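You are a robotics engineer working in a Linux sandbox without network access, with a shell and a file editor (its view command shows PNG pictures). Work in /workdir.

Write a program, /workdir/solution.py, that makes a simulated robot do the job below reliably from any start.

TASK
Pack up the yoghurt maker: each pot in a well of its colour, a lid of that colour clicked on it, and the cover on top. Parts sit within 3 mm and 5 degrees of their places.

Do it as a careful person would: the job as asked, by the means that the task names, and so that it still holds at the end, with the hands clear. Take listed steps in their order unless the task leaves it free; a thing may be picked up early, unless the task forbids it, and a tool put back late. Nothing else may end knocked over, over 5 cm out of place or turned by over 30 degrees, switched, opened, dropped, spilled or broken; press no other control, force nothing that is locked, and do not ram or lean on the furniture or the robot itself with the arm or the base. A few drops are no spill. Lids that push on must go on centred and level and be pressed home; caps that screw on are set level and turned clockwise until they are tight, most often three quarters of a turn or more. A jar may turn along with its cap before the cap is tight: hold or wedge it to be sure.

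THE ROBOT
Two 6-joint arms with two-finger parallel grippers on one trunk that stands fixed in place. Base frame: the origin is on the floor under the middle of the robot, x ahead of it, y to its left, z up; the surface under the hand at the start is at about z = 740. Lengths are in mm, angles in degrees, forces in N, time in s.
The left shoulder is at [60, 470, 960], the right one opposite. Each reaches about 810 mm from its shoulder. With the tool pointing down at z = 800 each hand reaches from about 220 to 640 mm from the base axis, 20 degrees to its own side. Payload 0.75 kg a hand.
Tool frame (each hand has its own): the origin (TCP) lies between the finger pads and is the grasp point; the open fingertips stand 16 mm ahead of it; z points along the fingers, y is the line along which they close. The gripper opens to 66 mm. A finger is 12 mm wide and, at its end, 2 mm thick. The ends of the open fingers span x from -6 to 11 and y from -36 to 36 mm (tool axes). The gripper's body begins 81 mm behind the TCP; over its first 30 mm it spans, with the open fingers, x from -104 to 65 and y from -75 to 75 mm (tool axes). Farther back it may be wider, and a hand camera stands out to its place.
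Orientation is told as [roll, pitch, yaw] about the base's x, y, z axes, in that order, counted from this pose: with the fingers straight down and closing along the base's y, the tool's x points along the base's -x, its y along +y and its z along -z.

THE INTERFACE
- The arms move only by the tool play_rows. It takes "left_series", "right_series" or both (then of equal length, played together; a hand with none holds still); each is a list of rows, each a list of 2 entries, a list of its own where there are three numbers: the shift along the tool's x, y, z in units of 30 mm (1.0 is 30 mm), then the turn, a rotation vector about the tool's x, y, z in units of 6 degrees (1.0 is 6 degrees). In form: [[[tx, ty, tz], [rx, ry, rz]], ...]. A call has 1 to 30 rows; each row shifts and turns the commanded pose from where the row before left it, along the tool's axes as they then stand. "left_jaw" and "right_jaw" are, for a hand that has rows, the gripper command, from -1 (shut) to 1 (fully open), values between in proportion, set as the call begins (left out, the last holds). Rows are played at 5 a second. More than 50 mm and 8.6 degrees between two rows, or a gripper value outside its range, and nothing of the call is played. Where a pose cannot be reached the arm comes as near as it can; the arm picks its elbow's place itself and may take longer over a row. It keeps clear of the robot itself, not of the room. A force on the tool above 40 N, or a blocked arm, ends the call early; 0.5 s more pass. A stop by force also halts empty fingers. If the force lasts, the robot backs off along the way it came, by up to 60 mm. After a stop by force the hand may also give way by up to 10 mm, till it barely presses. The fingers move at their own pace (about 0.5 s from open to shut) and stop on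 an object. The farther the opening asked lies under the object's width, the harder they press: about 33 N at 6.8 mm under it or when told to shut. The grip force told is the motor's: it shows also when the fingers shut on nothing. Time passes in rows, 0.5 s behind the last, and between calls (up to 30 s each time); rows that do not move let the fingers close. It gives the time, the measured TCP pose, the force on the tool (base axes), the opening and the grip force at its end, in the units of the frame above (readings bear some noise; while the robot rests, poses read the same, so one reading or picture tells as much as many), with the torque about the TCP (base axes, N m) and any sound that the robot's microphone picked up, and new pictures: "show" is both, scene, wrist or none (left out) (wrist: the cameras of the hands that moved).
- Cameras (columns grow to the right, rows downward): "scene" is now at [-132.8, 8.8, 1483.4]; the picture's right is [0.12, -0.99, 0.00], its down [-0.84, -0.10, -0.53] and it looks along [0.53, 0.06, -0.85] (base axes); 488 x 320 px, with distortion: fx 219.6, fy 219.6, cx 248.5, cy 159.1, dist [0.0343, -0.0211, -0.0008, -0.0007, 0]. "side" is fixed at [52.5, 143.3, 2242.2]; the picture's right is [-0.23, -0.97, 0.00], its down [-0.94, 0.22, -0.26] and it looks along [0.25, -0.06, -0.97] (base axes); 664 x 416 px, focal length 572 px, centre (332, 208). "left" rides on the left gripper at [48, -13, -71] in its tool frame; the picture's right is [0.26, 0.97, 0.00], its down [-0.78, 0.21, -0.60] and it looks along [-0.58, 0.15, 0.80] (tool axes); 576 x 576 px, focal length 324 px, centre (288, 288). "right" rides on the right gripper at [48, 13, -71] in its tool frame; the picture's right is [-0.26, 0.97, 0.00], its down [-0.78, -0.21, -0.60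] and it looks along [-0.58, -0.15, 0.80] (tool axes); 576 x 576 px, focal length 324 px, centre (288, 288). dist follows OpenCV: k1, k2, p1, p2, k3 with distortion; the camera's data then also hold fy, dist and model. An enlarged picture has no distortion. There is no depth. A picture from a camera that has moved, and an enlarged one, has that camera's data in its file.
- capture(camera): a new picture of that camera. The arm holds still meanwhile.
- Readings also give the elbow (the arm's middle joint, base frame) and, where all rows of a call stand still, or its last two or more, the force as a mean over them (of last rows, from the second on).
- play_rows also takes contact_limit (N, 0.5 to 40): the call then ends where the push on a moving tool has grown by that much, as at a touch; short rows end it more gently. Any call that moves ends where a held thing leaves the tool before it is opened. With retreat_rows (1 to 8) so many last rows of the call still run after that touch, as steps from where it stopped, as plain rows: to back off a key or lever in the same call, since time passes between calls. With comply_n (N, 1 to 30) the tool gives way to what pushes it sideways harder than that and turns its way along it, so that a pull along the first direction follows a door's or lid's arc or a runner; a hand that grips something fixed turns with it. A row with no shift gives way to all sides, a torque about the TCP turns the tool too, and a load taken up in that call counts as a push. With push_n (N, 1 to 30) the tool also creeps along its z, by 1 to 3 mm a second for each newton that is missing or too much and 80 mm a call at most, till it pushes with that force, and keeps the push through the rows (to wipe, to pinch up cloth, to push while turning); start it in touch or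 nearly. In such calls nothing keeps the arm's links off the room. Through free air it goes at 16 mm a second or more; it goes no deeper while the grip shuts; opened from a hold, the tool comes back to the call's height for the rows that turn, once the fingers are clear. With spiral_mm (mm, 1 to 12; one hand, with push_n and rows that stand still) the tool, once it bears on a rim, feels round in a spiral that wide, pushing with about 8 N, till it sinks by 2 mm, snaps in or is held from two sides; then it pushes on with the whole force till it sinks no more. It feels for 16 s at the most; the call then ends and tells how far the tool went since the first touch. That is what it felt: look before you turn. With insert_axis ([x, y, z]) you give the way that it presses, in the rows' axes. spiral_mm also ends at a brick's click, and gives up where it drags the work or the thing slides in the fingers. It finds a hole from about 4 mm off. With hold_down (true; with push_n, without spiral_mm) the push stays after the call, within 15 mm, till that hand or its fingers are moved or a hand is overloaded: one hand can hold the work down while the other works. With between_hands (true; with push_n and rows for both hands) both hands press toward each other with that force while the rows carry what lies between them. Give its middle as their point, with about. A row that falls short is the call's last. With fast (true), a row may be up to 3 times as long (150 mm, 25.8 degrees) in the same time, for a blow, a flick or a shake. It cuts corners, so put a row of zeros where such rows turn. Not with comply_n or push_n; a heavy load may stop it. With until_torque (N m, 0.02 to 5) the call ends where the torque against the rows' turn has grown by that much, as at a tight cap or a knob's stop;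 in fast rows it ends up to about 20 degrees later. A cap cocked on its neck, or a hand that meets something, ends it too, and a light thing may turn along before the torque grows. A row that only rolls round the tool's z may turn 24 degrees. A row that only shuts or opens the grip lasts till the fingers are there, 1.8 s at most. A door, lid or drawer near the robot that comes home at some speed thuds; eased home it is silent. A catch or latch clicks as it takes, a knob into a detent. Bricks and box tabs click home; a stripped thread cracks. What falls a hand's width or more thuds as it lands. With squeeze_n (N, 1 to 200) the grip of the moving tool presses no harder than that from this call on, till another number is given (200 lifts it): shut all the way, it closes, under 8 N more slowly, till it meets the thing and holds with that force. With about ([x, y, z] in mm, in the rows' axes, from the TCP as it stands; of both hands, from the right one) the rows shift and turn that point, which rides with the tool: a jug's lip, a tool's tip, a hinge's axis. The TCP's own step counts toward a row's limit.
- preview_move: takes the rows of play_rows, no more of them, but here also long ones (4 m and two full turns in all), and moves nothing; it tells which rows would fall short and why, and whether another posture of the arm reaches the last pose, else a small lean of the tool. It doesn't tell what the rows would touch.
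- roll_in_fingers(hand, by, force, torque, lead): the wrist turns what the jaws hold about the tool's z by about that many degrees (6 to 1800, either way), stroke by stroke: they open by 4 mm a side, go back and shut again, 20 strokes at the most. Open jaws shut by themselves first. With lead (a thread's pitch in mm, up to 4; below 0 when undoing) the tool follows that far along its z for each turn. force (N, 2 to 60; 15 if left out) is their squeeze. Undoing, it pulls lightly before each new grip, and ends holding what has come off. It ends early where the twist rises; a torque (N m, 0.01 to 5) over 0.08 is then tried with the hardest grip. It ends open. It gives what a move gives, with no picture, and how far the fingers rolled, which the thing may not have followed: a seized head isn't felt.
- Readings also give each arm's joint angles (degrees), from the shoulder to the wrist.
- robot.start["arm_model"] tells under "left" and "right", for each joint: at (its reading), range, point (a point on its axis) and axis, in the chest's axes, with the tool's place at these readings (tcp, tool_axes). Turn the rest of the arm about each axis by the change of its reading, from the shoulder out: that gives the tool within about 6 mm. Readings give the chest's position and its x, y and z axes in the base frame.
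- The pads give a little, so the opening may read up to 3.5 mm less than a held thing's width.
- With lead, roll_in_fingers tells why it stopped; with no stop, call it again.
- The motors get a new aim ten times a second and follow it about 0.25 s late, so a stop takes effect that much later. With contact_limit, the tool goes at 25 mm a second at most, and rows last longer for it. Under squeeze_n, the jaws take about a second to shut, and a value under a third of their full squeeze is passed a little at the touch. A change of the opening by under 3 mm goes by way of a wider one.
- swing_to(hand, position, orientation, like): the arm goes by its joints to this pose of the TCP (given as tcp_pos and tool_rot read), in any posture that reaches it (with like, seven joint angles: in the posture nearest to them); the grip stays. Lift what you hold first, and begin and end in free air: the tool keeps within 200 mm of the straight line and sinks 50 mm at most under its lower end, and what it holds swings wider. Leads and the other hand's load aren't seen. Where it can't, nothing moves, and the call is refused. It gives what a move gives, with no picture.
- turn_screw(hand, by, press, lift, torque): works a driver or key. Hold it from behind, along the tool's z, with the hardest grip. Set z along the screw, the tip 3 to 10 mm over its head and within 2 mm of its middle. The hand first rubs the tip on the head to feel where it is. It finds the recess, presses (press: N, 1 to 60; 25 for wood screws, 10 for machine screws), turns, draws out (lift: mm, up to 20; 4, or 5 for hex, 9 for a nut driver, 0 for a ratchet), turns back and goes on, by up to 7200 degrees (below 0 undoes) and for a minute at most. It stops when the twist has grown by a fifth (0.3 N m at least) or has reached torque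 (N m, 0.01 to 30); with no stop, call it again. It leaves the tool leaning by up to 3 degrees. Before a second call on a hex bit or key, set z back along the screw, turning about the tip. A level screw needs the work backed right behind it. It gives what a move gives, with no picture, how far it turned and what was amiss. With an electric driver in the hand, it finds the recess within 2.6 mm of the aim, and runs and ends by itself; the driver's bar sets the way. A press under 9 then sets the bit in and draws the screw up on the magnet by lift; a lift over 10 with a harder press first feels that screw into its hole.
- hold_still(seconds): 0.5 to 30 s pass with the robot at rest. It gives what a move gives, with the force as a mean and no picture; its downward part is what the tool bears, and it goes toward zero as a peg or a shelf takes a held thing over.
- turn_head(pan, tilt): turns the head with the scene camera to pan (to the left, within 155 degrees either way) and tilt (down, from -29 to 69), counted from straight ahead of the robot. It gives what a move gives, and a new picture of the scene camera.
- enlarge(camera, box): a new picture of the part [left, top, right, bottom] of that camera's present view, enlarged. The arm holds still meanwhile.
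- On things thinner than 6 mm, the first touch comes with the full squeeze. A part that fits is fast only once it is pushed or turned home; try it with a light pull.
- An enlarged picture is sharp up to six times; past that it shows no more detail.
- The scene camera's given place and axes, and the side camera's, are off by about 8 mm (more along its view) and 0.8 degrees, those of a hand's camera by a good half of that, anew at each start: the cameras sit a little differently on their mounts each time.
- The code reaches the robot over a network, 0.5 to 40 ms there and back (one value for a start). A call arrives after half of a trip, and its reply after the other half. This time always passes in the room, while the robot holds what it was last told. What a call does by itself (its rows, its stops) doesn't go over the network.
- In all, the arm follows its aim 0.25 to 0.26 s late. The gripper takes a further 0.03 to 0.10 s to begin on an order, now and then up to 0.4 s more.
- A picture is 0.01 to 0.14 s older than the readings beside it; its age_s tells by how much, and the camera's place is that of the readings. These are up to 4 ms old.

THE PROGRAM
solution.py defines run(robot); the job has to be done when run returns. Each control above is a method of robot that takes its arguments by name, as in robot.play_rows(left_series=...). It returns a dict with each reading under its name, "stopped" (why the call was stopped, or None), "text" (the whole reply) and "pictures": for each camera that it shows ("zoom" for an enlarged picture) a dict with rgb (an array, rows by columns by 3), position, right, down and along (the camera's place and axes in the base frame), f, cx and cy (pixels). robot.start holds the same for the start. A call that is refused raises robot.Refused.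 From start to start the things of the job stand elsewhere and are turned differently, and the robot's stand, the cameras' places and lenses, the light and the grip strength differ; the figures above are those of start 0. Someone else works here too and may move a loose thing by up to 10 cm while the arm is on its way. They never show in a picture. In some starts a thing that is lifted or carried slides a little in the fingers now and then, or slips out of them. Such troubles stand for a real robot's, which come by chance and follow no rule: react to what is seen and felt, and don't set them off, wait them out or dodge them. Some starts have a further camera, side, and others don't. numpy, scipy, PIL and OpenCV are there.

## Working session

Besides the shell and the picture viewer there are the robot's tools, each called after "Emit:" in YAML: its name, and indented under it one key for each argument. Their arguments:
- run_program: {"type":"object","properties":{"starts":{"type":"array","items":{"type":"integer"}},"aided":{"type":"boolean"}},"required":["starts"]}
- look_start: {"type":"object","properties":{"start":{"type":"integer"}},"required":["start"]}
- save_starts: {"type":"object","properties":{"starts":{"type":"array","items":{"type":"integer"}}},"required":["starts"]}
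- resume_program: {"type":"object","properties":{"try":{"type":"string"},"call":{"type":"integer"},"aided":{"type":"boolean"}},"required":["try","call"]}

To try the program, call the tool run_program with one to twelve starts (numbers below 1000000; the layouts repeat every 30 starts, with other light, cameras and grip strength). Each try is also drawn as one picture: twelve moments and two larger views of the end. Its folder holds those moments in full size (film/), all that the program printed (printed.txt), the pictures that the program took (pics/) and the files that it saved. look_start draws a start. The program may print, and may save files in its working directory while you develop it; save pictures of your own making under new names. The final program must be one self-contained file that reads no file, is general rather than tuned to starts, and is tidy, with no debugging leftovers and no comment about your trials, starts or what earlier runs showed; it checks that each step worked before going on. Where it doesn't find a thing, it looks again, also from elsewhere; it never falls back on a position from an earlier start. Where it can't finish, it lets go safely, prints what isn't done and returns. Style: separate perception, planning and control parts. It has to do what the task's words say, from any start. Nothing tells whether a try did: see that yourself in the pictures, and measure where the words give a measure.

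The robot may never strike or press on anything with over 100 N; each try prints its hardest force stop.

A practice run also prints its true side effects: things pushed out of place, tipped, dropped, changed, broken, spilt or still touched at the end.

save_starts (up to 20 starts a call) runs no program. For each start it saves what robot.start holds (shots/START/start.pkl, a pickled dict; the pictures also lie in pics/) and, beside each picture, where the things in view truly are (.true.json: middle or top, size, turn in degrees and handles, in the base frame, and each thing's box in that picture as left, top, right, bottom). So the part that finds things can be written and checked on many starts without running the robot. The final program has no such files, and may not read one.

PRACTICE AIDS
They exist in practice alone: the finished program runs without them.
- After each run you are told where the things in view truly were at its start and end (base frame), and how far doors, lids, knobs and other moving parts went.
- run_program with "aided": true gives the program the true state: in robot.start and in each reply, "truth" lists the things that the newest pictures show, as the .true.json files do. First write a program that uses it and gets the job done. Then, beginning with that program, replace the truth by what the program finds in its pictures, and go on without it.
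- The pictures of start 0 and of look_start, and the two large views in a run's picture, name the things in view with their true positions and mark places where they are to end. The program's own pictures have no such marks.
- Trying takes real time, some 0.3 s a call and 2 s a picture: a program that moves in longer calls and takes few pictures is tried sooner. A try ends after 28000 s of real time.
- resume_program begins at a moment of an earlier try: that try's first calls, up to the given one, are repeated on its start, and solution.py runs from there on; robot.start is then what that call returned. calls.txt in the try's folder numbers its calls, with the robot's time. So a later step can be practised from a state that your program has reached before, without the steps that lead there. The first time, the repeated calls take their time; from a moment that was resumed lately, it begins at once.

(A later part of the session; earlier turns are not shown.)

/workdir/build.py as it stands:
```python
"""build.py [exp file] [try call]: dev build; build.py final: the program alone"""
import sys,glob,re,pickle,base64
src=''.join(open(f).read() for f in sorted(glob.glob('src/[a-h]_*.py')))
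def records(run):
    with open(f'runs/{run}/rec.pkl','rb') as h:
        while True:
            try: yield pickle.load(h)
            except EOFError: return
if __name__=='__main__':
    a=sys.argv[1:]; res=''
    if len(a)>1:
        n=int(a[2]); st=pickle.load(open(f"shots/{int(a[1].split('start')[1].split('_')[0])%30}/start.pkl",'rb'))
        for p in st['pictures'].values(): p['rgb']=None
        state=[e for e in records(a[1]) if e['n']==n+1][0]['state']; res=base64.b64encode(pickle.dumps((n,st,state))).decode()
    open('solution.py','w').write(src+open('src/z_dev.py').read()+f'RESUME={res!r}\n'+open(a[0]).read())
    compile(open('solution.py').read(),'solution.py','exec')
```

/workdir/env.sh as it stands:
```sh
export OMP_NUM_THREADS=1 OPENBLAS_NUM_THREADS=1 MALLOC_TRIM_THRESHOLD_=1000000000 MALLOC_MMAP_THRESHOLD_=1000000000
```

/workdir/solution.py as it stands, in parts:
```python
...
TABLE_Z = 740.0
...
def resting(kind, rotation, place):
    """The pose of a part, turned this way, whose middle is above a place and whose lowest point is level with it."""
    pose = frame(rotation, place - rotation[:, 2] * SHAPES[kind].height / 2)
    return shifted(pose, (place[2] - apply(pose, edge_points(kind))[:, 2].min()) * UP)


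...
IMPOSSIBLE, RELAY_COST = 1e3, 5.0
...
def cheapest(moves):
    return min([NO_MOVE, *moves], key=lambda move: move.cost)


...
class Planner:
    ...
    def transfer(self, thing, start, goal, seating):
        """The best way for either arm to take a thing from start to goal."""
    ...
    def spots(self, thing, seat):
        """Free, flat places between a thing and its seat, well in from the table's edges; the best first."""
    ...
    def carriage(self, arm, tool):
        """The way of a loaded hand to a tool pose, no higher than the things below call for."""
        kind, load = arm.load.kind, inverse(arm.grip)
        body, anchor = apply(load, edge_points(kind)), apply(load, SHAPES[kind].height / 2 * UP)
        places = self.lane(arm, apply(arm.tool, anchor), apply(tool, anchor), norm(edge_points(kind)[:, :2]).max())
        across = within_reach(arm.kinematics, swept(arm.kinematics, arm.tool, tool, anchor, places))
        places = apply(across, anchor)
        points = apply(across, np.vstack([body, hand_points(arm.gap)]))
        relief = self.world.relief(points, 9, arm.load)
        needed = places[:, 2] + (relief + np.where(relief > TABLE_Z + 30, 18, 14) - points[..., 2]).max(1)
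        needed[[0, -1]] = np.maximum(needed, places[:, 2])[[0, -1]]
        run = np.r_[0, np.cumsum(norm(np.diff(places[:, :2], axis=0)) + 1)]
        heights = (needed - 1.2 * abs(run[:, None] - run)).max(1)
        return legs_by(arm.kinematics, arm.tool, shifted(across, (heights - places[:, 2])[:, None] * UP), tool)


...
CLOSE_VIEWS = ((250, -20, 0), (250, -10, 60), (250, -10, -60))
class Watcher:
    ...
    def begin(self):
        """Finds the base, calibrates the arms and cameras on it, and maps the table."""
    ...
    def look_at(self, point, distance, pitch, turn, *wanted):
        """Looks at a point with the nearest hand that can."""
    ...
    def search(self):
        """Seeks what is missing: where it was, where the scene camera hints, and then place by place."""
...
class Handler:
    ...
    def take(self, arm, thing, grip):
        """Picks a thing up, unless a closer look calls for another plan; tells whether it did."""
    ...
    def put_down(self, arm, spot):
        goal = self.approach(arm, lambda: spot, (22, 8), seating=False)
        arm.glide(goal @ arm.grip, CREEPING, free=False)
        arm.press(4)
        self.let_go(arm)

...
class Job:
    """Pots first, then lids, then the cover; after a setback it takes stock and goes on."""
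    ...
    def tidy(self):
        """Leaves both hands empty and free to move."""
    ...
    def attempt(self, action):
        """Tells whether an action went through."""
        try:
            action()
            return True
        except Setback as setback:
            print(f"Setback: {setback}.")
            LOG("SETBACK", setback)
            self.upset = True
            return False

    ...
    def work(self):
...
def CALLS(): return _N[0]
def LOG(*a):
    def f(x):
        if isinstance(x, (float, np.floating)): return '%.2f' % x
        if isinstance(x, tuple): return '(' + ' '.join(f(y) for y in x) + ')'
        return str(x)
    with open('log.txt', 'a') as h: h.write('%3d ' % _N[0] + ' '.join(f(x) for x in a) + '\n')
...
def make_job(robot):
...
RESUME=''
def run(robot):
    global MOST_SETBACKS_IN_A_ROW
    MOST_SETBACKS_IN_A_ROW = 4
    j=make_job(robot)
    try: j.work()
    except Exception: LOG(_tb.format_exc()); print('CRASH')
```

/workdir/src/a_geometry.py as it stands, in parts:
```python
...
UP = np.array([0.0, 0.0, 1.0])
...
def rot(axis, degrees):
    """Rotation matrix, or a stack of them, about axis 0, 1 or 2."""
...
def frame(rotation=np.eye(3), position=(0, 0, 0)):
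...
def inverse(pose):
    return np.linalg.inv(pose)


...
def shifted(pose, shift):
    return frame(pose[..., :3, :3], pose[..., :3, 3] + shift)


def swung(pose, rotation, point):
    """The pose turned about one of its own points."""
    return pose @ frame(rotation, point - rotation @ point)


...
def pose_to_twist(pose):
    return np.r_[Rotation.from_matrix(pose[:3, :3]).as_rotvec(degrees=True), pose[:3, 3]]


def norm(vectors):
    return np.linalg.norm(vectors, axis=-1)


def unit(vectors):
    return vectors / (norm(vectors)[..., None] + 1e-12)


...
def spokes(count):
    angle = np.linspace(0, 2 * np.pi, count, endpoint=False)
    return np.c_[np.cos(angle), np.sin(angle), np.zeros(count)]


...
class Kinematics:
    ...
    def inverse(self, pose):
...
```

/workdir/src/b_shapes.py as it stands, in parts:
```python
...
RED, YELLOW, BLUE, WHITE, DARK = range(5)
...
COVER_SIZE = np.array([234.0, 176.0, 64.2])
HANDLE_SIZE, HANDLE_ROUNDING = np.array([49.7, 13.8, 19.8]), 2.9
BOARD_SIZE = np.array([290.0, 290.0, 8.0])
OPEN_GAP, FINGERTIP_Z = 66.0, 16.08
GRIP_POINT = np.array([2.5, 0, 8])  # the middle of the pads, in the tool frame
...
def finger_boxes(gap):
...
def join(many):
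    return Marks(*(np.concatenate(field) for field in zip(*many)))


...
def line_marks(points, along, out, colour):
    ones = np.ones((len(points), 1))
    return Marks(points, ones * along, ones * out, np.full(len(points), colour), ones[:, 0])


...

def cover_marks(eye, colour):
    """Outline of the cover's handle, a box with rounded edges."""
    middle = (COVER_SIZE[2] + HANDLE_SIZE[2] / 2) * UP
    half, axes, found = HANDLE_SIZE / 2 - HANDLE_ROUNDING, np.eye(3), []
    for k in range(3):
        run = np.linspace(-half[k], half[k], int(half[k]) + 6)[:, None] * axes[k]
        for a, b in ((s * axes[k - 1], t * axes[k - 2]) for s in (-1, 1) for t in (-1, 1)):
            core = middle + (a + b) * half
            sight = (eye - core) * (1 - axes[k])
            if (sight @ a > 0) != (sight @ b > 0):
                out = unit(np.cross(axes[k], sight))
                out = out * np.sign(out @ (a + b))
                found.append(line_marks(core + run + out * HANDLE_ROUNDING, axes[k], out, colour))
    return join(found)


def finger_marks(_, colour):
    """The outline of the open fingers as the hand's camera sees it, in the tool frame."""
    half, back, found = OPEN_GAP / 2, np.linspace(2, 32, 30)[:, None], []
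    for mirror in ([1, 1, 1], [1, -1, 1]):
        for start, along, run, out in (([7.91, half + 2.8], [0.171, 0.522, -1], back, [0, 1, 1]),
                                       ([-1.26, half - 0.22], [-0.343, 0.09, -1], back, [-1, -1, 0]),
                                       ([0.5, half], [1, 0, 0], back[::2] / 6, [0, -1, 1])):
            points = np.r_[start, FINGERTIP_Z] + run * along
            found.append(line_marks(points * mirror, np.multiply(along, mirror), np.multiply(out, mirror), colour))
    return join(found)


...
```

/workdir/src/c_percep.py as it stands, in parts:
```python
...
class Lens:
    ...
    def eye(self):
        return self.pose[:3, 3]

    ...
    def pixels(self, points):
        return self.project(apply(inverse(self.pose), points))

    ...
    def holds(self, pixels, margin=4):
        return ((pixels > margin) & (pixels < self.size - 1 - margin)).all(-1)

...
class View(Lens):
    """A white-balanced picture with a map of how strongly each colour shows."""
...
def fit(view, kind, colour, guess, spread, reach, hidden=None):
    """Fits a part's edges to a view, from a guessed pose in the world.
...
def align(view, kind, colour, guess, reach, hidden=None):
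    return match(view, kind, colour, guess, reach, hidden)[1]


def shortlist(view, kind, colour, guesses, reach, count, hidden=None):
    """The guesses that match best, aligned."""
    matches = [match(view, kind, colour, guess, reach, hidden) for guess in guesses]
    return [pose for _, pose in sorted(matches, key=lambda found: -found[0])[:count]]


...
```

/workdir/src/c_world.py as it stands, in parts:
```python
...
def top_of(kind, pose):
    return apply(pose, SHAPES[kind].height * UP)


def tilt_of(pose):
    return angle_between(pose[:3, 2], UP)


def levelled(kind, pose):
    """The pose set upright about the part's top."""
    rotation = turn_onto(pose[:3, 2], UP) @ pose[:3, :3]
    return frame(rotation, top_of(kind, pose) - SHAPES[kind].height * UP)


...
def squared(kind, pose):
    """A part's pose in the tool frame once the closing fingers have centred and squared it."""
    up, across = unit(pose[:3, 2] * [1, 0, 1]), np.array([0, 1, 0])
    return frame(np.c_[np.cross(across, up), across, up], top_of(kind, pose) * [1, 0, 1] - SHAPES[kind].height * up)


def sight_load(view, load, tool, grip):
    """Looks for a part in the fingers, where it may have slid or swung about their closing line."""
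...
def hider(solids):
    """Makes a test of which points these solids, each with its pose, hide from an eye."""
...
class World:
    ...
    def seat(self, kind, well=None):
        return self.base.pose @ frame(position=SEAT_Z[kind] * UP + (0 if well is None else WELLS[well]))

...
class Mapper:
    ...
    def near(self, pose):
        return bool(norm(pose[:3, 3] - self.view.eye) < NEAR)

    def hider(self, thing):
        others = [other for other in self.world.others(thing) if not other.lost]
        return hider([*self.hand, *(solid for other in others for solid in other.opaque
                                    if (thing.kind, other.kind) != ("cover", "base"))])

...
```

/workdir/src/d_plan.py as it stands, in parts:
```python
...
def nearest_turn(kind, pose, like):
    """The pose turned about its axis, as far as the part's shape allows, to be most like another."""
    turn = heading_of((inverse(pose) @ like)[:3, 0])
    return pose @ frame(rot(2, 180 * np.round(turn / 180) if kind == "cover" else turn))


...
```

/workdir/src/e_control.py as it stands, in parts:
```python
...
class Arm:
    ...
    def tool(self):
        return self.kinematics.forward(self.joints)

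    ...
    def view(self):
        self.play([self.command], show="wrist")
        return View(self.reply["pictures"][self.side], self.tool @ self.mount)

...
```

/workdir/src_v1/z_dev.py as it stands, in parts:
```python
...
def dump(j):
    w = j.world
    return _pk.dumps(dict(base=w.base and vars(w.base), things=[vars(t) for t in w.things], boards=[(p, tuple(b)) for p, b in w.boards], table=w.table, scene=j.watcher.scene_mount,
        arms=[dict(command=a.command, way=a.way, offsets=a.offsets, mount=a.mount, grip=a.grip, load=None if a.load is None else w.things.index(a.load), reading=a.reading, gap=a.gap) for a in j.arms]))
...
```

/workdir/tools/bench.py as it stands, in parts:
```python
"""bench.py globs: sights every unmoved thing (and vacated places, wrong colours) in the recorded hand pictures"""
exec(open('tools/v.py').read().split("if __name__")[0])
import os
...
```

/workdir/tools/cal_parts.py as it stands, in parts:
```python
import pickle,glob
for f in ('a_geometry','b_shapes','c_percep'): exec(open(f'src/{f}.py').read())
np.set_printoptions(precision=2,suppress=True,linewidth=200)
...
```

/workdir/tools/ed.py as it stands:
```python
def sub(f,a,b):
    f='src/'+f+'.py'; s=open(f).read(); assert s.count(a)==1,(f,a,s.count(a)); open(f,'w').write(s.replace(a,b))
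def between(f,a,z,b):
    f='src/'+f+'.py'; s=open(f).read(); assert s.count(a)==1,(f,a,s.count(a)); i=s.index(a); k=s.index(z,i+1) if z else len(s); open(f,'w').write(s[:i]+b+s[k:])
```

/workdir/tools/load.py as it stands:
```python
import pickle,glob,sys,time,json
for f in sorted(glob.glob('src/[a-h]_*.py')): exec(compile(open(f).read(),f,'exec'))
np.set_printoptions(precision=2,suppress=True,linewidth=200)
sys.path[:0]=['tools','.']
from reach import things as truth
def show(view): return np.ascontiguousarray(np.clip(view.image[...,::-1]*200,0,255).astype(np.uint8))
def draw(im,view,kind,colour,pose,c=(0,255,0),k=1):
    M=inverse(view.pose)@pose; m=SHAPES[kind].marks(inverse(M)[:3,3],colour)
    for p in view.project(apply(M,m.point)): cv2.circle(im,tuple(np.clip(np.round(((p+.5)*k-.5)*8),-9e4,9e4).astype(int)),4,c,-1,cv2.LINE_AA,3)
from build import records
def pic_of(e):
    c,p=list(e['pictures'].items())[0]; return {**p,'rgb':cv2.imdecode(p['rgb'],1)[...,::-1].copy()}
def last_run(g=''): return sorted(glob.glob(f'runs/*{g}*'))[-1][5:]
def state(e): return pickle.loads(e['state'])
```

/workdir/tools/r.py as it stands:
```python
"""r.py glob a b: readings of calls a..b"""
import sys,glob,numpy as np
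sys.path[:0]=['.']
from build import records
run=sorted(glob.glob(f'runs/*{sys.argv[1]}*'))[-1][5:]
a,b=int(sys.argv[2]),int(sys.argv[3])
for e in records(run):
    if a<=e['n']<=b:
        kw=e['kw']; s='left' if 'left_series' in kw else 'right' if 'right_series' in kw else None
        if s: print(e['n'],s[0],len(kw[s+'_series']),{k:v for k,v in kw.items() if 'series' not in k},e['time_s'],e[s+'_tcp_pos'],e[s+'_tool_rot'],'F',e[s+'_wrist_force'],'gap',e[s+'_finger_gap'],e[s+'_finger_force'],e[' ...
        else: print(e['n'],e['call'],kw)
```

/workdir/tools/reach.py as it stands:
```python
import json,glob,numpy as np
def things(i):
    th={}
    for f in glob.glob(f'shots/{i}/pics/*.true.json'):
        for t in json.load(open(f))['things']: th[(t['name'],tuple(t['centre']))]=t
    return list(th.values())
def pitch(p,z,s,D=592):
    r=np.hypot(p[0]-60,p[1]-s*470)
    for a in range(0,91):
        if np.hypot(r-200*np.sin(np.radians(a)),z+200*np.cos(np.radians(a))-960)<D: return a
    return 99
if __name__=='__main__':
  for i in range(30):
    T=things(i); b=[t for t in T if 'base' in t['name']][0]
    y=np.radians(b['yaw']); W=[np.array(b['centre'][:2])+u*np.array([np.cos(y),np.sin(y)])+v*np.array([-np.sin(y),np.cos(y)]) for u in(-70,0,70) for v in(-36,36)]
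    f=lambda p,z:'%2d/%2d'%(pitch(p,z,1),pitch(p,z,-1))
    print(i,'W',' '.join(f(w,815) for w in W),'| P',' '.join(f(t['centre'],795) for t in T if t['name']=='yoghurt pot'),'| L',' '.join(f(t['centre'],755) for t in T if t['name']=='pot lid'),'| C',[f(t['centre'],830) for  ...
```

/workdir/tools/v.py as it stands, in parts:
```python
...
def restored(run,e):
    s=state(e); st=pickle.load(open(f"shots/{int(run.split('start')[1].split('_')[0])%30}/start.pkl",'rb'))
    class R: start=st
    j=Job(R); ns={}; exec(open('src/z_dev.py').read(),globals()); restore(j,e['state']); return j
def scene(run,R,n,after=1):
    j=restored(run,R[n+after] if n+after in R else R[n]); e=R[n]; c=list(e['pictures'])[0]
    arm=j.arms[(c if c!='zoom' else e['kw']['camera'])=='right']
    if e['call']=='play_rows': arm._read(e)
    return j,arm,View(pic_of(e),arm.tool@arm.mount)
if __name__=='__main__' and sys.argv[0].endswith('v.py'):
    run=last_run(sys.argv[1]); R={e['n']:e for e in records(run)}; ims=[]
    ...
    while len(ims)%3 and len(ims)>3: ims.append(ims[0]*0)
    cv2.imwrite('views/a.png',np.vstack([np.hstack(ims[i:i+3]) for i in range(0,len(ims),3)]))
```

```bash
cd /workdir && . ./env.sh && cat > tools/c.py <<'EOF'
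"""c.py glob:n:kind ...: crops round the thing of that kind nearest to the camera (map after the call), above the plain crop"""
exec(open('tools/v.py').read().split("if __name__")[0])
ims=[]; cache={}
for a in sys.argv[1:]:
    g,n,kind=a.split(':'); run=last_run(g); R=cache.get(run) or cache.setdefault(run,{e['n']:e for e in records(run)}); j,arm,v=scene(run,R,int(n)); im=show(v); plain=im.copy()
    t=min((t for t in j.world.things if t.kind==kind),key=lambda t:norm(t.middle-arm.tool[:3,3])); draw(im,v,kind,t.colour,t.pose)
    c=top_of(kind,t.pose)-10*UP if kind=='cover' else t.middle; p=np.clip(v.pixels(c).astype(int),0,575); r=min(int((42 if kind=='cover' else 58)*324/norm(v.eye-c)),280)
    ims.append(np.vstack([cv2.resize(cv2.copyMakeBorder(x,300,300,300,300,0)[p[1]+300-r:p[1]+300+r,p[0]+300-r:p[0]+300+r],(280,280),interpolation=cv2.INTER_AREA if r>140 else cv2.INTER_LINEAR) for x in (im,plain)][:1+(len(sys.argv)<8)])); cv2.putText(ims[-1],a,(2,14),0,.45,(255,255,0),1)
ims+=[ims[0]*0]*(-len(ims)%6 if len(ims)>6 else 0)
cv2.imwrite('views/a.png',np.vstack([np.hstack(ims[i:i+6]) for i in range(0,len(ims),6)]))
EOF
python tools/c.py 022_start1:407:cover 022_start7:451:cover 022_start1:411:cover 022_start1:425:cover 022_start7:68:pot 022_start7:75:pot 2>&1 | tail -3; ls -d runs/022_start1*
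```

```text
                                                                                                                                ~~~~~^^^^^^^^^^^^^^
  File "<string>", line 8, in scene
KeyError: 407
runs/022_start1
runs/022_start11
```

```bash
cd /workdir && . ./env.sh && sed -i "s|def last_run(g=''): return sorted(glob.glob(f'runs/\*{g}\*'))\[-1\]\[5:\]|def last_run(g=''): return g if glob.glob('runs/'+g) and g else sorted(glob.glob(f'runs/*{g}*'))[-1][5:]|" tools/load.py && sed -i "s|run=sorted(glob.glob(f'runs/\*{sys.argv\[1\]}\*'))\[-1\]\[5:\]|run=(glob.glob('runs/'+sys.argv[1]) or sorted(glob.glob(f'runs/*{sys.argv[1]}*')))[-1][5:]|" tools/r.py && sed -i 's|cat $(ls -d /workdir/runs/\*${1}\* \| tail -1)|cat $( (ls -d /workdir/runs/*${1}*; [ -n "$1" ] \&\& ls -d /workdir/runs/${1} 2>/dev/null) \| tail -1)|' L && python tools/c.py 022_start1:407:cover 022_start7:451:cover 022_start1:411:cover 022_start1:425:cover 022_start7:68:pot 022_start7:75:pot 2>&1 | tail -3
```

```text
(no output)
```

View /workdir/views/a.png

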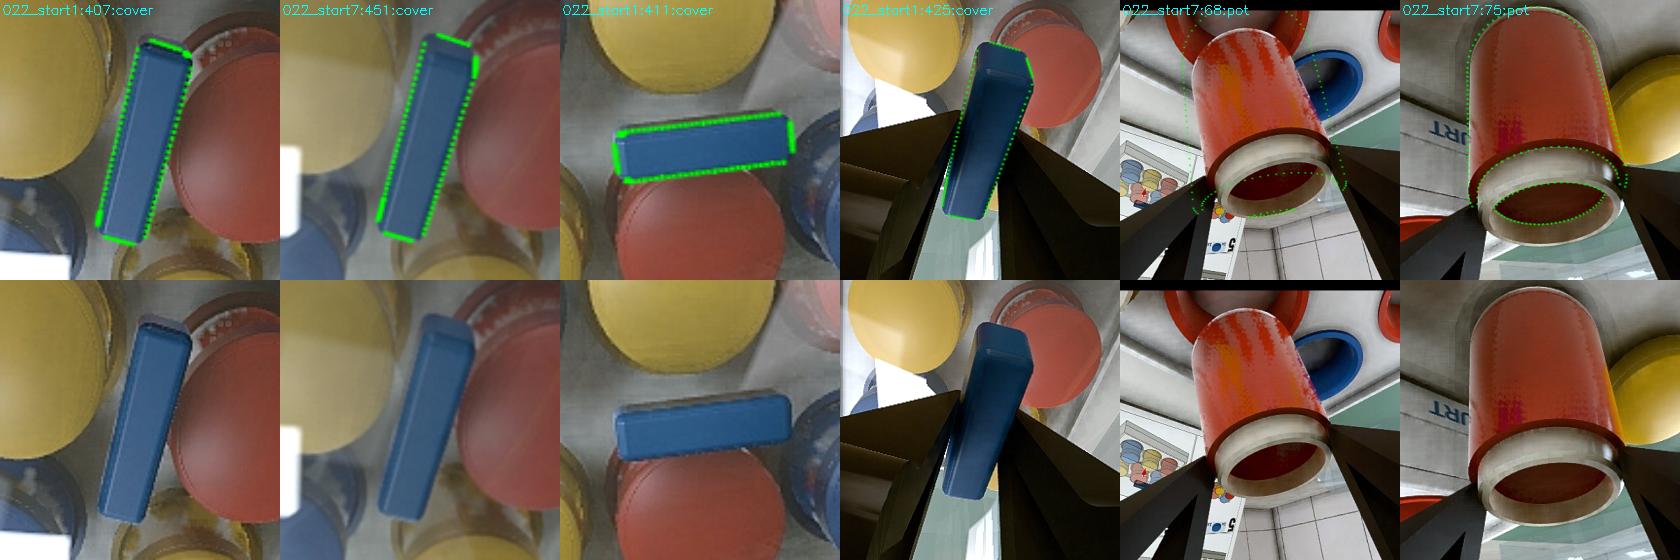

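```bash
cd /workdir && . ./env.sh && cat > tools/cov.py <<'EOF'
"""cover fits against the truth: before the pick and after seating"""
exec(open('tools/v.py').read().split("if __name__")[0])
import os
if not os.path.exists('/tmp/cov.pkl') or sys.argv[1:]:
    D=[]
    for d in [x for g in sys.argv[1:] for x in sorted(glob.glob(f'runs/*{g}*'))]:
        run=d[5:]; R={e['n']:e for e in records(run)}; held=False
        for n,e in R.items():
            if e['call']=='play_rows' and e['pictures'] and 'state' in e:
                s=state(e); c=[t for t in s['things'] if t['kind']=='cover']
                if not c: continue
                c=c[0]; held|=c['held']
                if c['held'] or (held and not c['packed']): continue
                j,arm,v=scene(run,R,n,0); t=[t for t in j.world.things if t.kind=='cover'][0]; top=top_of('cover',t.pose)
                if norm(v.eye-top)<300 and v.holds(v.pixels(top),30):
                    pose=nearest_turn('cover',j.world.seat('cover'),t.pose) if t.packed else levelled('cover',t.pose)
                    D.append((run,n,e['pictures'],v.pose,pose,t.packed,arm.tool,arm.gap))
    pickle.dump(D,open('/tmp/cov.pkl','wb'))
D=pickle.load(open('/tmp/cov.pkl','rb')); out={0:[],1:[]}
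for run,n,p,cam,pose,packed,tool,gap in D:
    v=View(pic_of({'pictures':p}),cam); h=hider([(tool,b) for b in finger_boxes(gap)]); g=pose if packed else align(v,'cover',BLUE,pose,15,h)
    s=fit(v,'cover',BLUE,g,[3,3,8,10,10,5],4,h)
    if s.shown>.6: out[packed].append([tilt_of(s.pose),s.support,*abs(top_of('cover',s.pose)-top_of('cover',pose))])
for k in out: print('seated' if k else 'loose',len(out[k])); print(np.percentile(out[k],[0,10,50,90,100],axis=0).T)
EOF
python tools/cov.py 020 021 022; python - <<'EOF'
import sys; sys.path[:0]=['tools']
from ed import *
between('b_shapes','def cover_marks','def finger_marks','''def cover_marks(eye, colour):
    """Outline of the cover's handle, a box with rounded edges, less the faces that only mirror their surroundings."""
    middle = (COVER_SIZE[2] + HANDLE_SIZE[2] / 2) * UP
    half, axes, found = HANDLE_SIZE / 2 - HANDLE_ROUNDING, np.eye(3), []
    for k in range(3):
        run = np.linspace(-half[k], half[k], int(half[k]) + 6)[:, None] * axes[k]
        for a, b in ((s * axes[k - 1], t * axes[k - 2]) for s in (-1, 1) for t in (-1, 1)):
            core = middle + (a + b) * half
            hidden, shown = sorted((a, b), key=lambda face: unit(eye - middle) @ face)
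            least, most = (unit(eye - middle - face * HANDLE_SIZE / 2) @ face for face in (hidden, shown))
            if least < GRAZING < most:
                out = unit(np.cross(axes[k], eye - core))
                out = out * np.sign(out @ hidden)
                marks = line_marks(core + run + out * HANDLE_ROUNDING, axes[k], out, colour)
                found.append(marks._replace(trust=marks.trust * np.clip(min(most - GRAZING, GRAZING - least) / 0.2, 0.1, 1)))
    return join(found)


''')
sub('b_shapes','BOARD_SIZE =','GRAZING = 0.3  # a face that is turned less than this toward the eye shows no colour of its own\nBOARD_SIZE =')
EOF
for g in 0.15 0.3 0.45; do sed -i "s/^GRAZING = [0-9.]*/GRAZING = $g/" src/b_shapes.py; echo $g; python tools/cov.py; done
```

```text
loose 29
[[ 0.    0.41  1.64  4.97  7.08]
 [ 0.    0.89  0.97  1.    1.  ]
 [ 0.01  0.1   0.75  3.3   4.31]
 [ 0.    0.17  0.69  5.66 13.52]
 [ 0.05  0.18  1.31  3.73  4.4 ]]
seated 10
[[0.74 0.87 3.34 5.2  5.92]
 [0.87 0.87 0.9  0.99 0.99]
 [0.04 0.11 0.38 1.44 1.99]
 [0.12 0.13 0.38 0.69 0.96]
 [0.39 0.6  1.73 3.57 5.28]]
0.15
loose 29
[[ 0.    0.41  0.79  2.88  3.61]
 [ 0.    0.86  0.98  1.    1.  ]
 [ 0.1   0.19  0.78  3.29  4.31]
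 [ 0.02  0.2   0.93  5.66 13.48]
 [ 0.01  0.19  1.27  3.71  5.95]]
seated 10
[[0.56 0.85 1.8  2.33 2.68]
 [0.87 0.89 0.93 0.99 1.  ]
 [0.   0.   0.78 1.91 2.99]
 [0.02 0.08 0.39 1.93 2.34]
 [0.76 0.88 2.6  4.83 6.79]]
0.3
loose 29
[[ 0.    0.36  1.92  5.63  8.25]
 [ 0.    0.8   0.97  1.    1.  ]
 [ 0.08  0.19  0.91  4.13  7.73]
 [ 0.07  0.47  1.75  5.7  13.44]
 [ 0.11  0.33  1.54  3.93  9.88]]
seated 10
[[0.76 0.93 2.31 3.55 5.89]
 [0.89 0.89 0.96 1.   1.  ]
 [0.01 0.02 0.55 1.67 1.91]
 [0.09 0.25 0.64 1.77 2.64]
 [0.9  0.92 2.9  4.71 4.8 ]]
0.45
loose 29
[[ 0.    0.43  1.71  5.83  8.34]
 [ 0.    0.81  0.91  1.    1.  ]
 [ 0.08  0.19  1.38  6.45  9.4 ]
 [ 0.07  0.46  2.08  5.71 13.44]
 [ 0.07  0.34  1.95  7.11 14.14]]
seated 10
[[0.75 0.93 1.9  3.28 5.95]
 [0.83 0.85 0.96 1.   1.  ]
 [0.01 0.02 0.55 1.89 4.1 ]
 [0.09 0.25 0.56 1.77 2.64]
 [0.9  0.92 2.9  4.96 6.38]]
```

```bash
cd /workdir && . ./env.sh && sed -i "s/^GRAZING = [0-9.]*/GRAZING = 0.15/" src/b_shapes.py && python - <<'EOF'
import sys; sys.path[:0]=['tools']
from ed import *
between('c_world','''        lean, turn = {"base"''','''        level = fit''','''        lean, turn = {"base": (0.1, 1), "cover": (3, 8)}.get(kind, (8, 1))
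        whole = view.holds(view.pixels(top_of(kind, guess) + 25 * spokes(4))).all()
        rise = 5 if self.near(guess) and whole else 0.5
        if kind == "base" or (kind == "cover" and thing.packed):
            return fit(view, kind, thing.colour, levelled(kind, guess), [0.1, 0.1, turn, 10, 10, 0.5], 4, hidden)
        free = fit(view, kind, thing.colour, guess, [lean, lean, turn, 10, 10, rise], 4, hidden)
        if free.support < 0.3 or tilt_of(free.pose) > 15:
            return free
''')
between('c_world','''    guesses = [shifted(swung(tool''','''    return moved''','''    guesses = [swung(tool, rot(1, swing), GRIP_POINT) @ frame(position=slide * UP) @ inverse(grip)
               for swing in (0, -10, 10, -20, 20, -35, 35) for slide in (0, 8, 16, 24)]
    moved = max((fit(view, kind, colour, tool @ squared(kind, inverse(tool) @ guess), [3, 5, 0.2, 5, 2, 5], 3)
                 for guess in shortlist(view, kind, colour, guesses, 12, 6)), key=lambda found: found.merit)
''')
EOF
cat > /tmp/t.py <<'EOF'
exec(open('tools/v.py').read())
for run,ns in(('022_start7',(68,70,75)),('021_start1',(151,192,440)),('022_start3',(49,))):
  R={e['n']:e for e in records(run)}
  for n in ns:
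    j,arm,v=scene(run,R,n,0); t0=time.time(); s=sight_load(v,arm.load,arm.tool,arm.grip); print(n,pose_to_twist(arm.grip@inverse(arm.tool)@s.pose),np.round(s[2:],2),arm.gap,'%.1fs'%(time.time()-t0))
EOF
python /tmp/t.py; python tools/r.py 022_start7 64 75 | cut -c1-190
```

```text
68 [ -7.02  -8.78  -0.61  19.64  -6.29 -12.98] [0.91 0.98] 50.1 0.6s
70 [ -6.89  -8.14   0.02  19.85  -6.54 -13.61] [0.92 0.97] 50.1 0.6s
75 [  1.8   -8.11   0.12  20.59   1.53 -17.61] [0.93 0.97] 46.5 0.5s
151 [ 2.08 -3.24  0.    3.05  3.18 -1.72] [0.87 0.76] 52.7 0.6s
192 [  0.05 -17.12   0.01  31.19   0.28 -14.4 ] [0.95 0.97] 46.4 0.5s
440 [  0.24 -15.97   0.04  13.61   0.4   13.54] [0.96 0.42] 52.6 0.4s
49 [ 0.15  9.14 -0.01 -5.68  0.15 -8.5 ] [0.9  0.92] 52.5 0.5s
64 r 6 {} 147.9 [604.8, -464.0, 799.8] [-1.8, -39.7, -78.5] F [1.6, -0.2, 1.3] gap 66.1 0.1  
65 r 4 {'right_jaw': -1.0} 149.4 [604.8, -464.2, 799.7] [-1.8, -39.8, -78.6] F [-2.3, -0.8, 4.3] gap 52.9 33.1  
66 r 30 {} 156.2 [509.6, 72.7, 888.4] [-1.0, -37.8, 61.3] F [13.4, 14.7, -2.5] gap 50.1 32.2  
67 r 3 {} 157.3 [506.6, 76.5, 875.1] [-1.5, -39.1, 62.8] F [1.2, 1.2, 1.9] gap 50.1 32.3  
68 r 1 {'show': 'wrist'} 158.0 [506.5, 76.4, 874.8] [-1.5, -39.1, 62.8] F [1.3, 0.3, 0.9] gap 50.1 32.2  
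69 r 4 {} 160.5 [508.0, 76.8, 861.2] [-1.6, -39.0, 62.5] F [-9.2, -10.7, 4.9] gap 50.1 32.0  
70 r 1 {'show': 'wrist'} 161.2 [508.1, 76.8, 861.2] [-1.6, -39.0, 62.5] F [-9.0, -10.6, 3.3] gap 50.1 32.7  
71 r 4 {} 163.6 [510.5, 78.9, 861.7] [-1.2, -40.2, 61.6] F [-2.6, -5.6, 7.4] gap 50.1 32.4  
72 r 4 {} 164.9 [511.0, 79.3, 861.6] [-1.3, -40.5, 61.7] F [6.1, 5.3, 8.9] gap 50.1 32.6  
73 l 4 {'left_jaw': 1.0} 166.3 [358.1, 463.4, 1181.0] [-3.5, -25.7, 2.9] F [-0.4, -0.3, 0.1] gap 65.8 0.1  
74 r 16 {} 170.2 [324.5, 136.2, 821.5] [-0.8, -38.6, 57.9] F [1.0, 2.0, 2.0] gap 46.5 32.4  
75 r 1 {'show': 'wrist'} 170.9 [324.4, 136.1, 821.2] [-0.8, -38.5, 58.0] F [1.1, 0.8, 1.3] gap 46.5 31.9  
```

```bash
cd /workdir && . ./env.sh && python - <<'EOF'
import sys; sys.path[:0]=['tools']
from ed import *
sub('d_plan','np.where(relief > TABLE_Z + 30, 18, 14)','np.where(relief > TABLE_Z + 30, 24, 16)')
sub('h_job','''        except Setback as setback:
            print(f"Setback: {setback}.")
            LOG("SETBACK", setback)
''','''        except Exception as setback:
            print(f"Setback: {setback}.")
            LOG("SETBACK", setback if isinstance(setback, Setback) else _tb.format_exc())
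''')
open('src/i_run.txt','w').write('''def run(robot):
    job = Job(robot)
    job.work()
    undone = job.undone()
    print(f"Not done: {', '.join(undone)}." if undone else "The yoghurt maker is packed.")
''')
s=open('build.py').read()
s=s.replace("    if len(a)>1:","""    if a==['final']:
        out=''.join(l for l in src.splitlines(True) if 'LOG' not in l)+open('src/i_run.txt').read()
        compile(out,'solution.py','exec'); assert not re.search(r'_time|_tb|CALLS',out); open('solution.py','w').write(out); print(len(out.splitlines()),'lines'); sys.exit()
    if len(a)>1:""")
open('build.py','w').write(s)
EOF
python build.py final; cat > sc1.py <<'EOF'
def reorient(j,t,rotation):
    """stages a test: puts a thing down in another attitude"""
    w,P,H=j.world,j.planner,j.handler
    for _ in range(4):
        goals=[resting(t.kind,rot(2,yaw)@rotation,s[:3,3]) for s in islice(P.spots(t,w.seat(t.kind,1)),4) for yaw in range(0,360,45)]
        m=cheapest(P.transfer(t,t.pose,g,False)._replace(spot=g) for g in goals); LOG('STAGE',str(t),m.cost,m.spot is not None and m.spot[:3,3])
        if m.cost>=IMPOSSIBLE: return False
        if H.take(m.arm,t,m.grip): H.put_down(m.arm,m.spot); LOG('STAGED',t.middle,tilt_of(t.pose)); return True
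def views(j,t):
    for v in CLOSE_VIEWS+((170,0,0),(170,-30,0),(200,20,0)): j.watcher.look_at(t.middle,*v,t)
def run(robot):
    j=make_job(robot); w=j.world
    try:
        j.watcher.begin()
        near=lambda kind:sorted((t for t in w.things if t.kind==kind),key=lambda t:norm(t.middle-j.arms[0].kinematics.shoulder-[300,-150,0]))
        p=near('pot')[0]; j.attempt(lambda:reorient(j,p,rot(1,90))); j.tidy(); views(j,p)
        for l in near('lid')[:2]:
            j.attempt(lambda:reorient(j,l,rot(1,90))); j.tidy()
            j.attempt(lambda:reorient(j,l,rot(1,180))); j.tidy(); views(j,l)
    except Exception: LOG(_tb.format_exc()); print('CRASH')
EOF
python build.py sc1.py
```

```text
1981 lines
```

Emit:
run_program:
  starts: [11]

```text
start 11: the program ran to its end; ended at 428 s after 151 calls; force stops 0; side effects: none; picture: runs/023_start11/film.png
truly, at the start (base frame, mm): yoghurt maker base middle [457.0, 228.0, 767.0], turned -89.0 degrees; yoghurt pot middle [398.0, -280.0, 774.0], turned 120.0 degrees; yoghurt pot middle [658.0, -93.0, 774.0], turned -103.0 degrees; yoghurt pot middle [620.0, 114.0, 774.0], turned -139.0 degrees; yoghurt pot middle [380.0, 49.0, 782.0], turned 96.0 degrees; yoghurt pot middle [302.0, 160.0, 774.0], turned -6.0 degrees; yoghurt pot middle [525.0, 49.0, 782.0], turned 177.0 degrees; clear cover middle [516.0, 606.0, 789.0], turned 91.0 degrees; pot lid middle [370.0, 806.0, 748.0], turned -25.0 degrees; pot lid middle [416.0, -31.0, 756.0], turned -161.0 degrees; pot lid middle [431.0, 404.0, 756.0], turned 87.0 degrees; pot lid middle [501.0, -39.0, 756.0], turned -19.0 degrees; pot lid middle [331.0, -161.0, 756.0], turned 176.0 degrees; pot lid middle [352.0, 418.0, 756.0], turned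 -88.0 degrees; parts board middle [449.0, -60.0, 744.0], turned -90.0 degrees; parts board middle [453.0, 514.0, 744.0], turned -88.0 degrees
truly, at the end (base frame, mm): yoghurt maker base middle [457.0, 228.0, 767.0], turned -89.0 degrees; yoghurt pot middle [398.0, -280.0, 774.0], turned 120.0 degrees; yoghurt pot middle [658.0, -93.0, 774.0], turned -103.0 degrees; yoghurt pot middle [620.0, 114.0, 774.0], turned -139.0 degrees; yoghurt pot middle [380.0, 49.0, 782.0], turned 96.0 degrees; yoghurt pot middle [362.0, 565.0, 775.0], turned 45.0 degrees; yoghurt pot middle [525.0, 49.0, 782.0], turned 177.0 degrees; clear cover middle [516.0, 606.0, 789.0], turned 91.0 degrees; pot lid middle [370.0, 806.0, 748.0], turned -25.0 degrees; pot lid middle [416.0, -31.0, 756.0], turned -161.0 degrees; pot lid middle [432.0, 404.0, 756.0], turned 87.0 degrees; pot lid middle [501.0, -39.0, 756.0], turned -19.0 degrees; pot lid middle [331.0, -161.0, 756.0], turned 176.0 degrees; pot lid middle [363.0, 463.0, 777.0], turned 45.0 degrees; parts board middle [453.0, 514.0, 744.0], turned -88.0 degrees
Setback: the left hand is held up.
Setback: the left hand is held up.
```

```bash
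cd /workdir && ./L "" 150 | tail -n +4
```

```text
 43   look 0.4s 2 red pot [ 0.   0.3 -0.7]
 46   look 0.3s 2 red pot [-0.6 -0.1  0.9]
 49   gap 52.90 [ 0.14  1.26 -0.91] [297.04 157.17 740.02] 0.02
 52   in hand [ 0.03  0.33 -0.    0.87 -0.13  0.11] (0.95 0.66) 52.40
 52   look 0.5s 2 red lid [-7.  69.9 -0.5] tilt 5
 54   settled 1 [-0.41 -0.31 -1.24]
 62   look 0.8s 6 red lid [  4.1 -22.4   0.1] tilt 7 red pot [ 0.8 -0.3 -0.4] tilt 90 blue pot [-17.8  27.4   0.2]
 62 STAGED [360.99 560.72 774.86] 89.85
 64   look 0.3s 3 red pot [-0.2  1.  -2.3] tilt 90
 66   look 0.5s 4 red pot [ 0.1 -0.   2.1] tilt 90 blue pot [ 11.8 -20.8   0. ]
 68   look 0.1s 2 red pot [-0.3  2.3 -4.8] tilt 92
 70   look 0.3s 3 red pot [ 1.3 -1.5  2.5] tilt 90
 72   look 0.2s 3 red pot [-1.4 -1.2  2. ] tilt 90
 74   look 0.3s 4 red pot [ 3.   1.6 -1.6] tilt 89
 74 STAGE yellow lid 4.18 [354.87 465.13 776.5 ]
 76   look 0.3s 2 yellow lid [ 0.3 -0.3  0.6]
 79   look 0.3s 2 yellow lid [-0.3 -0.1  0.1]
 81   gap 55.70 [-1.09 -0.78 -0.06] [348.29 414.76 748.71] 0.00
 84   in hand [-0.17 -3.2   0.    0.93 -0.05 -0.93] (0.76 1.00) 55.60
 84   look 0.1s 0
 85   settled 0 [ 0.03  0.36 -0.76]
 93   look 0.2s 1 yellow lid [-0.5 -0.4 -0.6] tilt 89
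 93 STAGED [358.75 460.5  776.37] 89.38
 93 STAGE yellow lid 7.73 [360.  460.  762.5]
 96   look 0.4s 4 yellow lid [ 0.8  0.2 -0. ] tilt 91
100   look 0.1s 0 UNSEEN yellow lid
103 SETBACK the left hand is held up
112   look 0.3s 4 yellow lid [ 0.4 -0.8 -0.8] tilt 89
114   look 0.8s 7 yellow lid [-0.2 -0.4 -0.6] tilt 91 red pot [-2.  -7.6  5.2] tilt 91
116   look 0.4s 5 yellow lid [0.2 1.1 0.7] tilt 89
118   look 0.3s 3 yellow lid [ 0.1 -0.7 -0.1] tilt 91
120   look 0.3s 3 yellow lid [-0.  -0.4  1.6] tilt 89
122   look 0.2s 2 yellow lid [ 0.4  0.2 -1.6] tilt 90
122 STAGE blue lid 10.13 [415.13 404.87 776.5 ]
124   look 0.3s 2 blue lid [-0.4  0.8  0.7]
127   look 0.1s 2 blue lid [-0.2 -0.   0.1]
136 SETBACK the left hand is held up
139 STAGE blue lid 1000.00 False
141   look 0.2s 3 blue lid [ 1.4 -0.1  0.2]
143   look 0.7s 7 blue lid [ 0.1 -0.2 -0.3]
145   look 0.4s 4 blue lid [-0.3  0.3  0. ]
147   look 0.2s 3 blue lid [ 0.5 -0.  -0. ]
149   look 0.4s 4 blue lid [-0.2 -0.2  0.3]
151   look 0.3s 3 blue lid [ 0.2 -0.1 -0.6]
```

```bash
cd /workdir && . ./env.sh && cat > /tmp/t.py <<'EOF'
exec(open('tools/v.py').read())
run=last_run('023'); R={e['n']:e for e in records(run)}
for n in [*range(94,106),*range(127,137)]:
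    e=R[n]; j=restored(run,R[n+1]); a=j.arms['right_series' in e['kw']]; s=a.side
    print(n,s[0],len(e['kw'][s+'_series']),e[s+'_tcp_pos'],'read',a.reading.round(1),'cmd-read',(a.command-a.reading).round(1),'true',e[s+'_joint angles'][4:],'F',e[s+'_wrist_force'], e['text'][:60] if 'short' in e['text'] else '')
EOF
python /tmp/t.py | cut -c1-220; python tools/v.py 023 96 100 127
```

```text
94 l 30 [323.9, 425.0, 887.3] read [  6.7 -16.4 145.2   7.2  33.6 -17.9] cmd-read [-0.2 -0.1 -0.1  0.6 -0.5 -0.9] true [7.2, 33.6, -17.9] F [4.5, -1.6, -0.9] 
95 l 10 [314.3, 465.7, 867.5] read [ -1.4 -20.3 158.3  14.9  11.7 -63.1] cmd-read [-0.3 -0.1 -0.2  0.1 -0.  -0.2] true [14.7, 11.7, -62.9] F [0.7, -0.1, 3.7] 
96 l 1 [314.3, 465.7, 867.4] read [ -1.4 -20.3 158.3  14.9  11.7 -63.1] cmd-read [-0.3 -0.2 -0.2  0.   0.  -0.2] true [14.8, 11.7, -63.1] F [0.9, -0.4, 2.3] 
97 l 4 [313.9, 465.7, 867.1] read [ -1.5 -20.3 158.4  15.4  11.7 -63.7] cmd-read [-0.2 -0.2 -0.2 -0.5 -0.1  0.4] true [14.8, 11.7, -63.1] F [0.6, -0.2, 3.1] 
98 l 30 [255.8, 425.5, 807.5] read [-12.9  -2.1 158.6  55.5  31.9  24.2] cmd-read [-4.5  6.3 -0.4 12.8  6.7 28. ] true [55.6, 31.9, 24.0] F [-0.2, -0.1, 1.3] time_s: 278.0
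left_tcp_pos: [255.8, 425.5, 807.5]
left_tool_
99 l 27 [255.8, 425.5, 807.5] read [-12.9  -2.1 158.6  55.5  31.9  24.2] cmd-read [-18.5  28.1  -0.4  60.2  30.8 131.5] true [55.6, 31.9, 24.0] F [-0.7, -1.1, 1.1] time_s: 278.7
left_tcp_pos: [255.8, 425.5, 807.5]
left_tool_
100 l 1 [255.7, 425.5, 807.5] read [-12.9  -2.1 158.6  55.5  31.9  24.2] cmd-read [-18.5  28.1  -0.5  60.2  30.8 131.5] true [55.7, 31.9, 24.0] F [0.0, -1.4, 1.5] 
101 l 30 [329.2, 448.5, 838.0] read [ -31.7   10.4  156.5   93.6   53.2 -162.3] cmd-read [ 12.6  -3.4   1.7 -18.4 -11.3 229.5] true [93.4, 53.2, -162.2] F [-2.2, -1.8, 3.0] 
102 l 30 [330.4, 447.8, 843.9] read [ -33.1   11.2  155.4   90.9   56.3 -174.7] cmd-read [ 11.1   0.5   2.7  -5.5  -9.2 263.3] true [90.9, 56.3, -174.7] F [-1.3, -2.4, -0.4] time_s: 287.6
left_tcp_pos: [330.4, 447.8, 843.9]
left_tool_
103 l 18 [287.1, 474.8, 788.3] read [-24.9   6.9 163.  108.2  28.7 -83.3] cmd-read [ -6.3  19.2  -4.9   8.3  34.1 238.6] true [108.0, 28.6, -83.0] F [2.1, 3.8, -4.9] 
104 l 4 [286.9, 474.7, 788.3] read [-24.8   6.8 163.  108.2  28.6 -83.1] cmd-read [ -6.4  19.2  -4.9   8.3  34.2 238.5] true [108.0, 28.6, -83.0] F [1.6, 2.8, -4.2] 
105 l 30 [280.0, 457.5, 805.4] read [ -29.8    5.1  160.6   82.8   37.3 -160.3] cmd-read [  0.6  12.9  -0.7  29.3  12.5 226.1] true [82.7, 37.4, -160.2] F [0.0, -0.1, -1.7] 
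127 l 1 [424.2, 409.7, 789.3] read [ -5.2  22.4 124.2  50.3  37.4  63. ] cmd-read [-0.2 -0.3 -0.2 -0.1  0.1 -0.1] true [50.2, 37.4, 62.9] F [1.6, -0.3, 2.6] 
128 l 5 [427.0, 409.4, 768.9] read [ -5.3  26.  124.3  55.7  34.7  56.3] cmd-read [-0.2  0.9 -0.3  0.1 -0.  -0.1] true [55.7, 34.7, 56.3] F [-2.9, -1.6, 20.5] 
129 l 4 [427.3, 409.6, 768.9] read [ -5.3  26.  124.2  55.7  34.7  56.4] cmd-read [-0.2  0.8 -0.2  0.3  0.  -0.1] true [55.7, 34.7, 56.4] F [-3.1, -2.3, 18.6] 
130 l 4 [427.0, 409.7, 768.6] read [ -5.2  26.  124.2  55.4  34.6  56.6] cmd-read [-0.2  0.2 -0.2  0.2  0.1 -0.3] true [55.5, 34.6, 56.5] F [-2.3, -0.5, 15.8] 
131 l 4 [427.2, 409.6, 768.5] read [ -5.2  26.1 124.1  55.3  34.7  56.6] cmd-read [-0.2  0.1 -0.1  0.2  0.1 -0.2] true [55.4, 34.6, 56.5] F [-3.8, -1.5, 23.6] 
132 l 4 [428.5, 407.5, 768.7] read [ -4.9  26.2 124.   56.   34.6  56.5] cmd-read [-0.5  0.7 -0.  -0.6  0.2  0.4] true [56.1, 34.6, 56.4] F [-4.9, -4.4, 31.7] 
133 l 4 [428.2, 407.2, 768.1] read [ -4.8  26.2 123.9  55.6  34.6  56.9] cmd-read [-0.5  0.5  0.  -0.7 -0.   0.6] true [55.6, 34.6, 56.8] F [-2.5, -2.4, 30.0] 
134 l 4 [429.3, 407.4, 767.5] read [ -4.7  26.4 123.7  55.3  34.4  57.5] cmd-read [-0.6  0.4  0.3 -0.3  0.1 -0. ] true [55.3, 34.5, 57.4] F [-3.4, -1.7, 29.9] 
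135 l 4 [430.1, 405.8, 767.9] read [ -4.5  26.4 123.6  55.7  34.4  57. ] cmd-read [-0.8  0.4  0.3 -0.8  0.2  0.1] true [55.8, 34.4, 56.8] F [-1.4, -3.3, 31.2] 
136 l 4 [429.4, 405.3, 767.9] read [ -4.5  26.4 123.6  55.5  34.6  57.1] cmd-read [-0.8  0.4  0.3 -0.6  0.   0.4] true [55.6, 34.6, 57.0] F [-3.8, -4.0, 30.2] 
```

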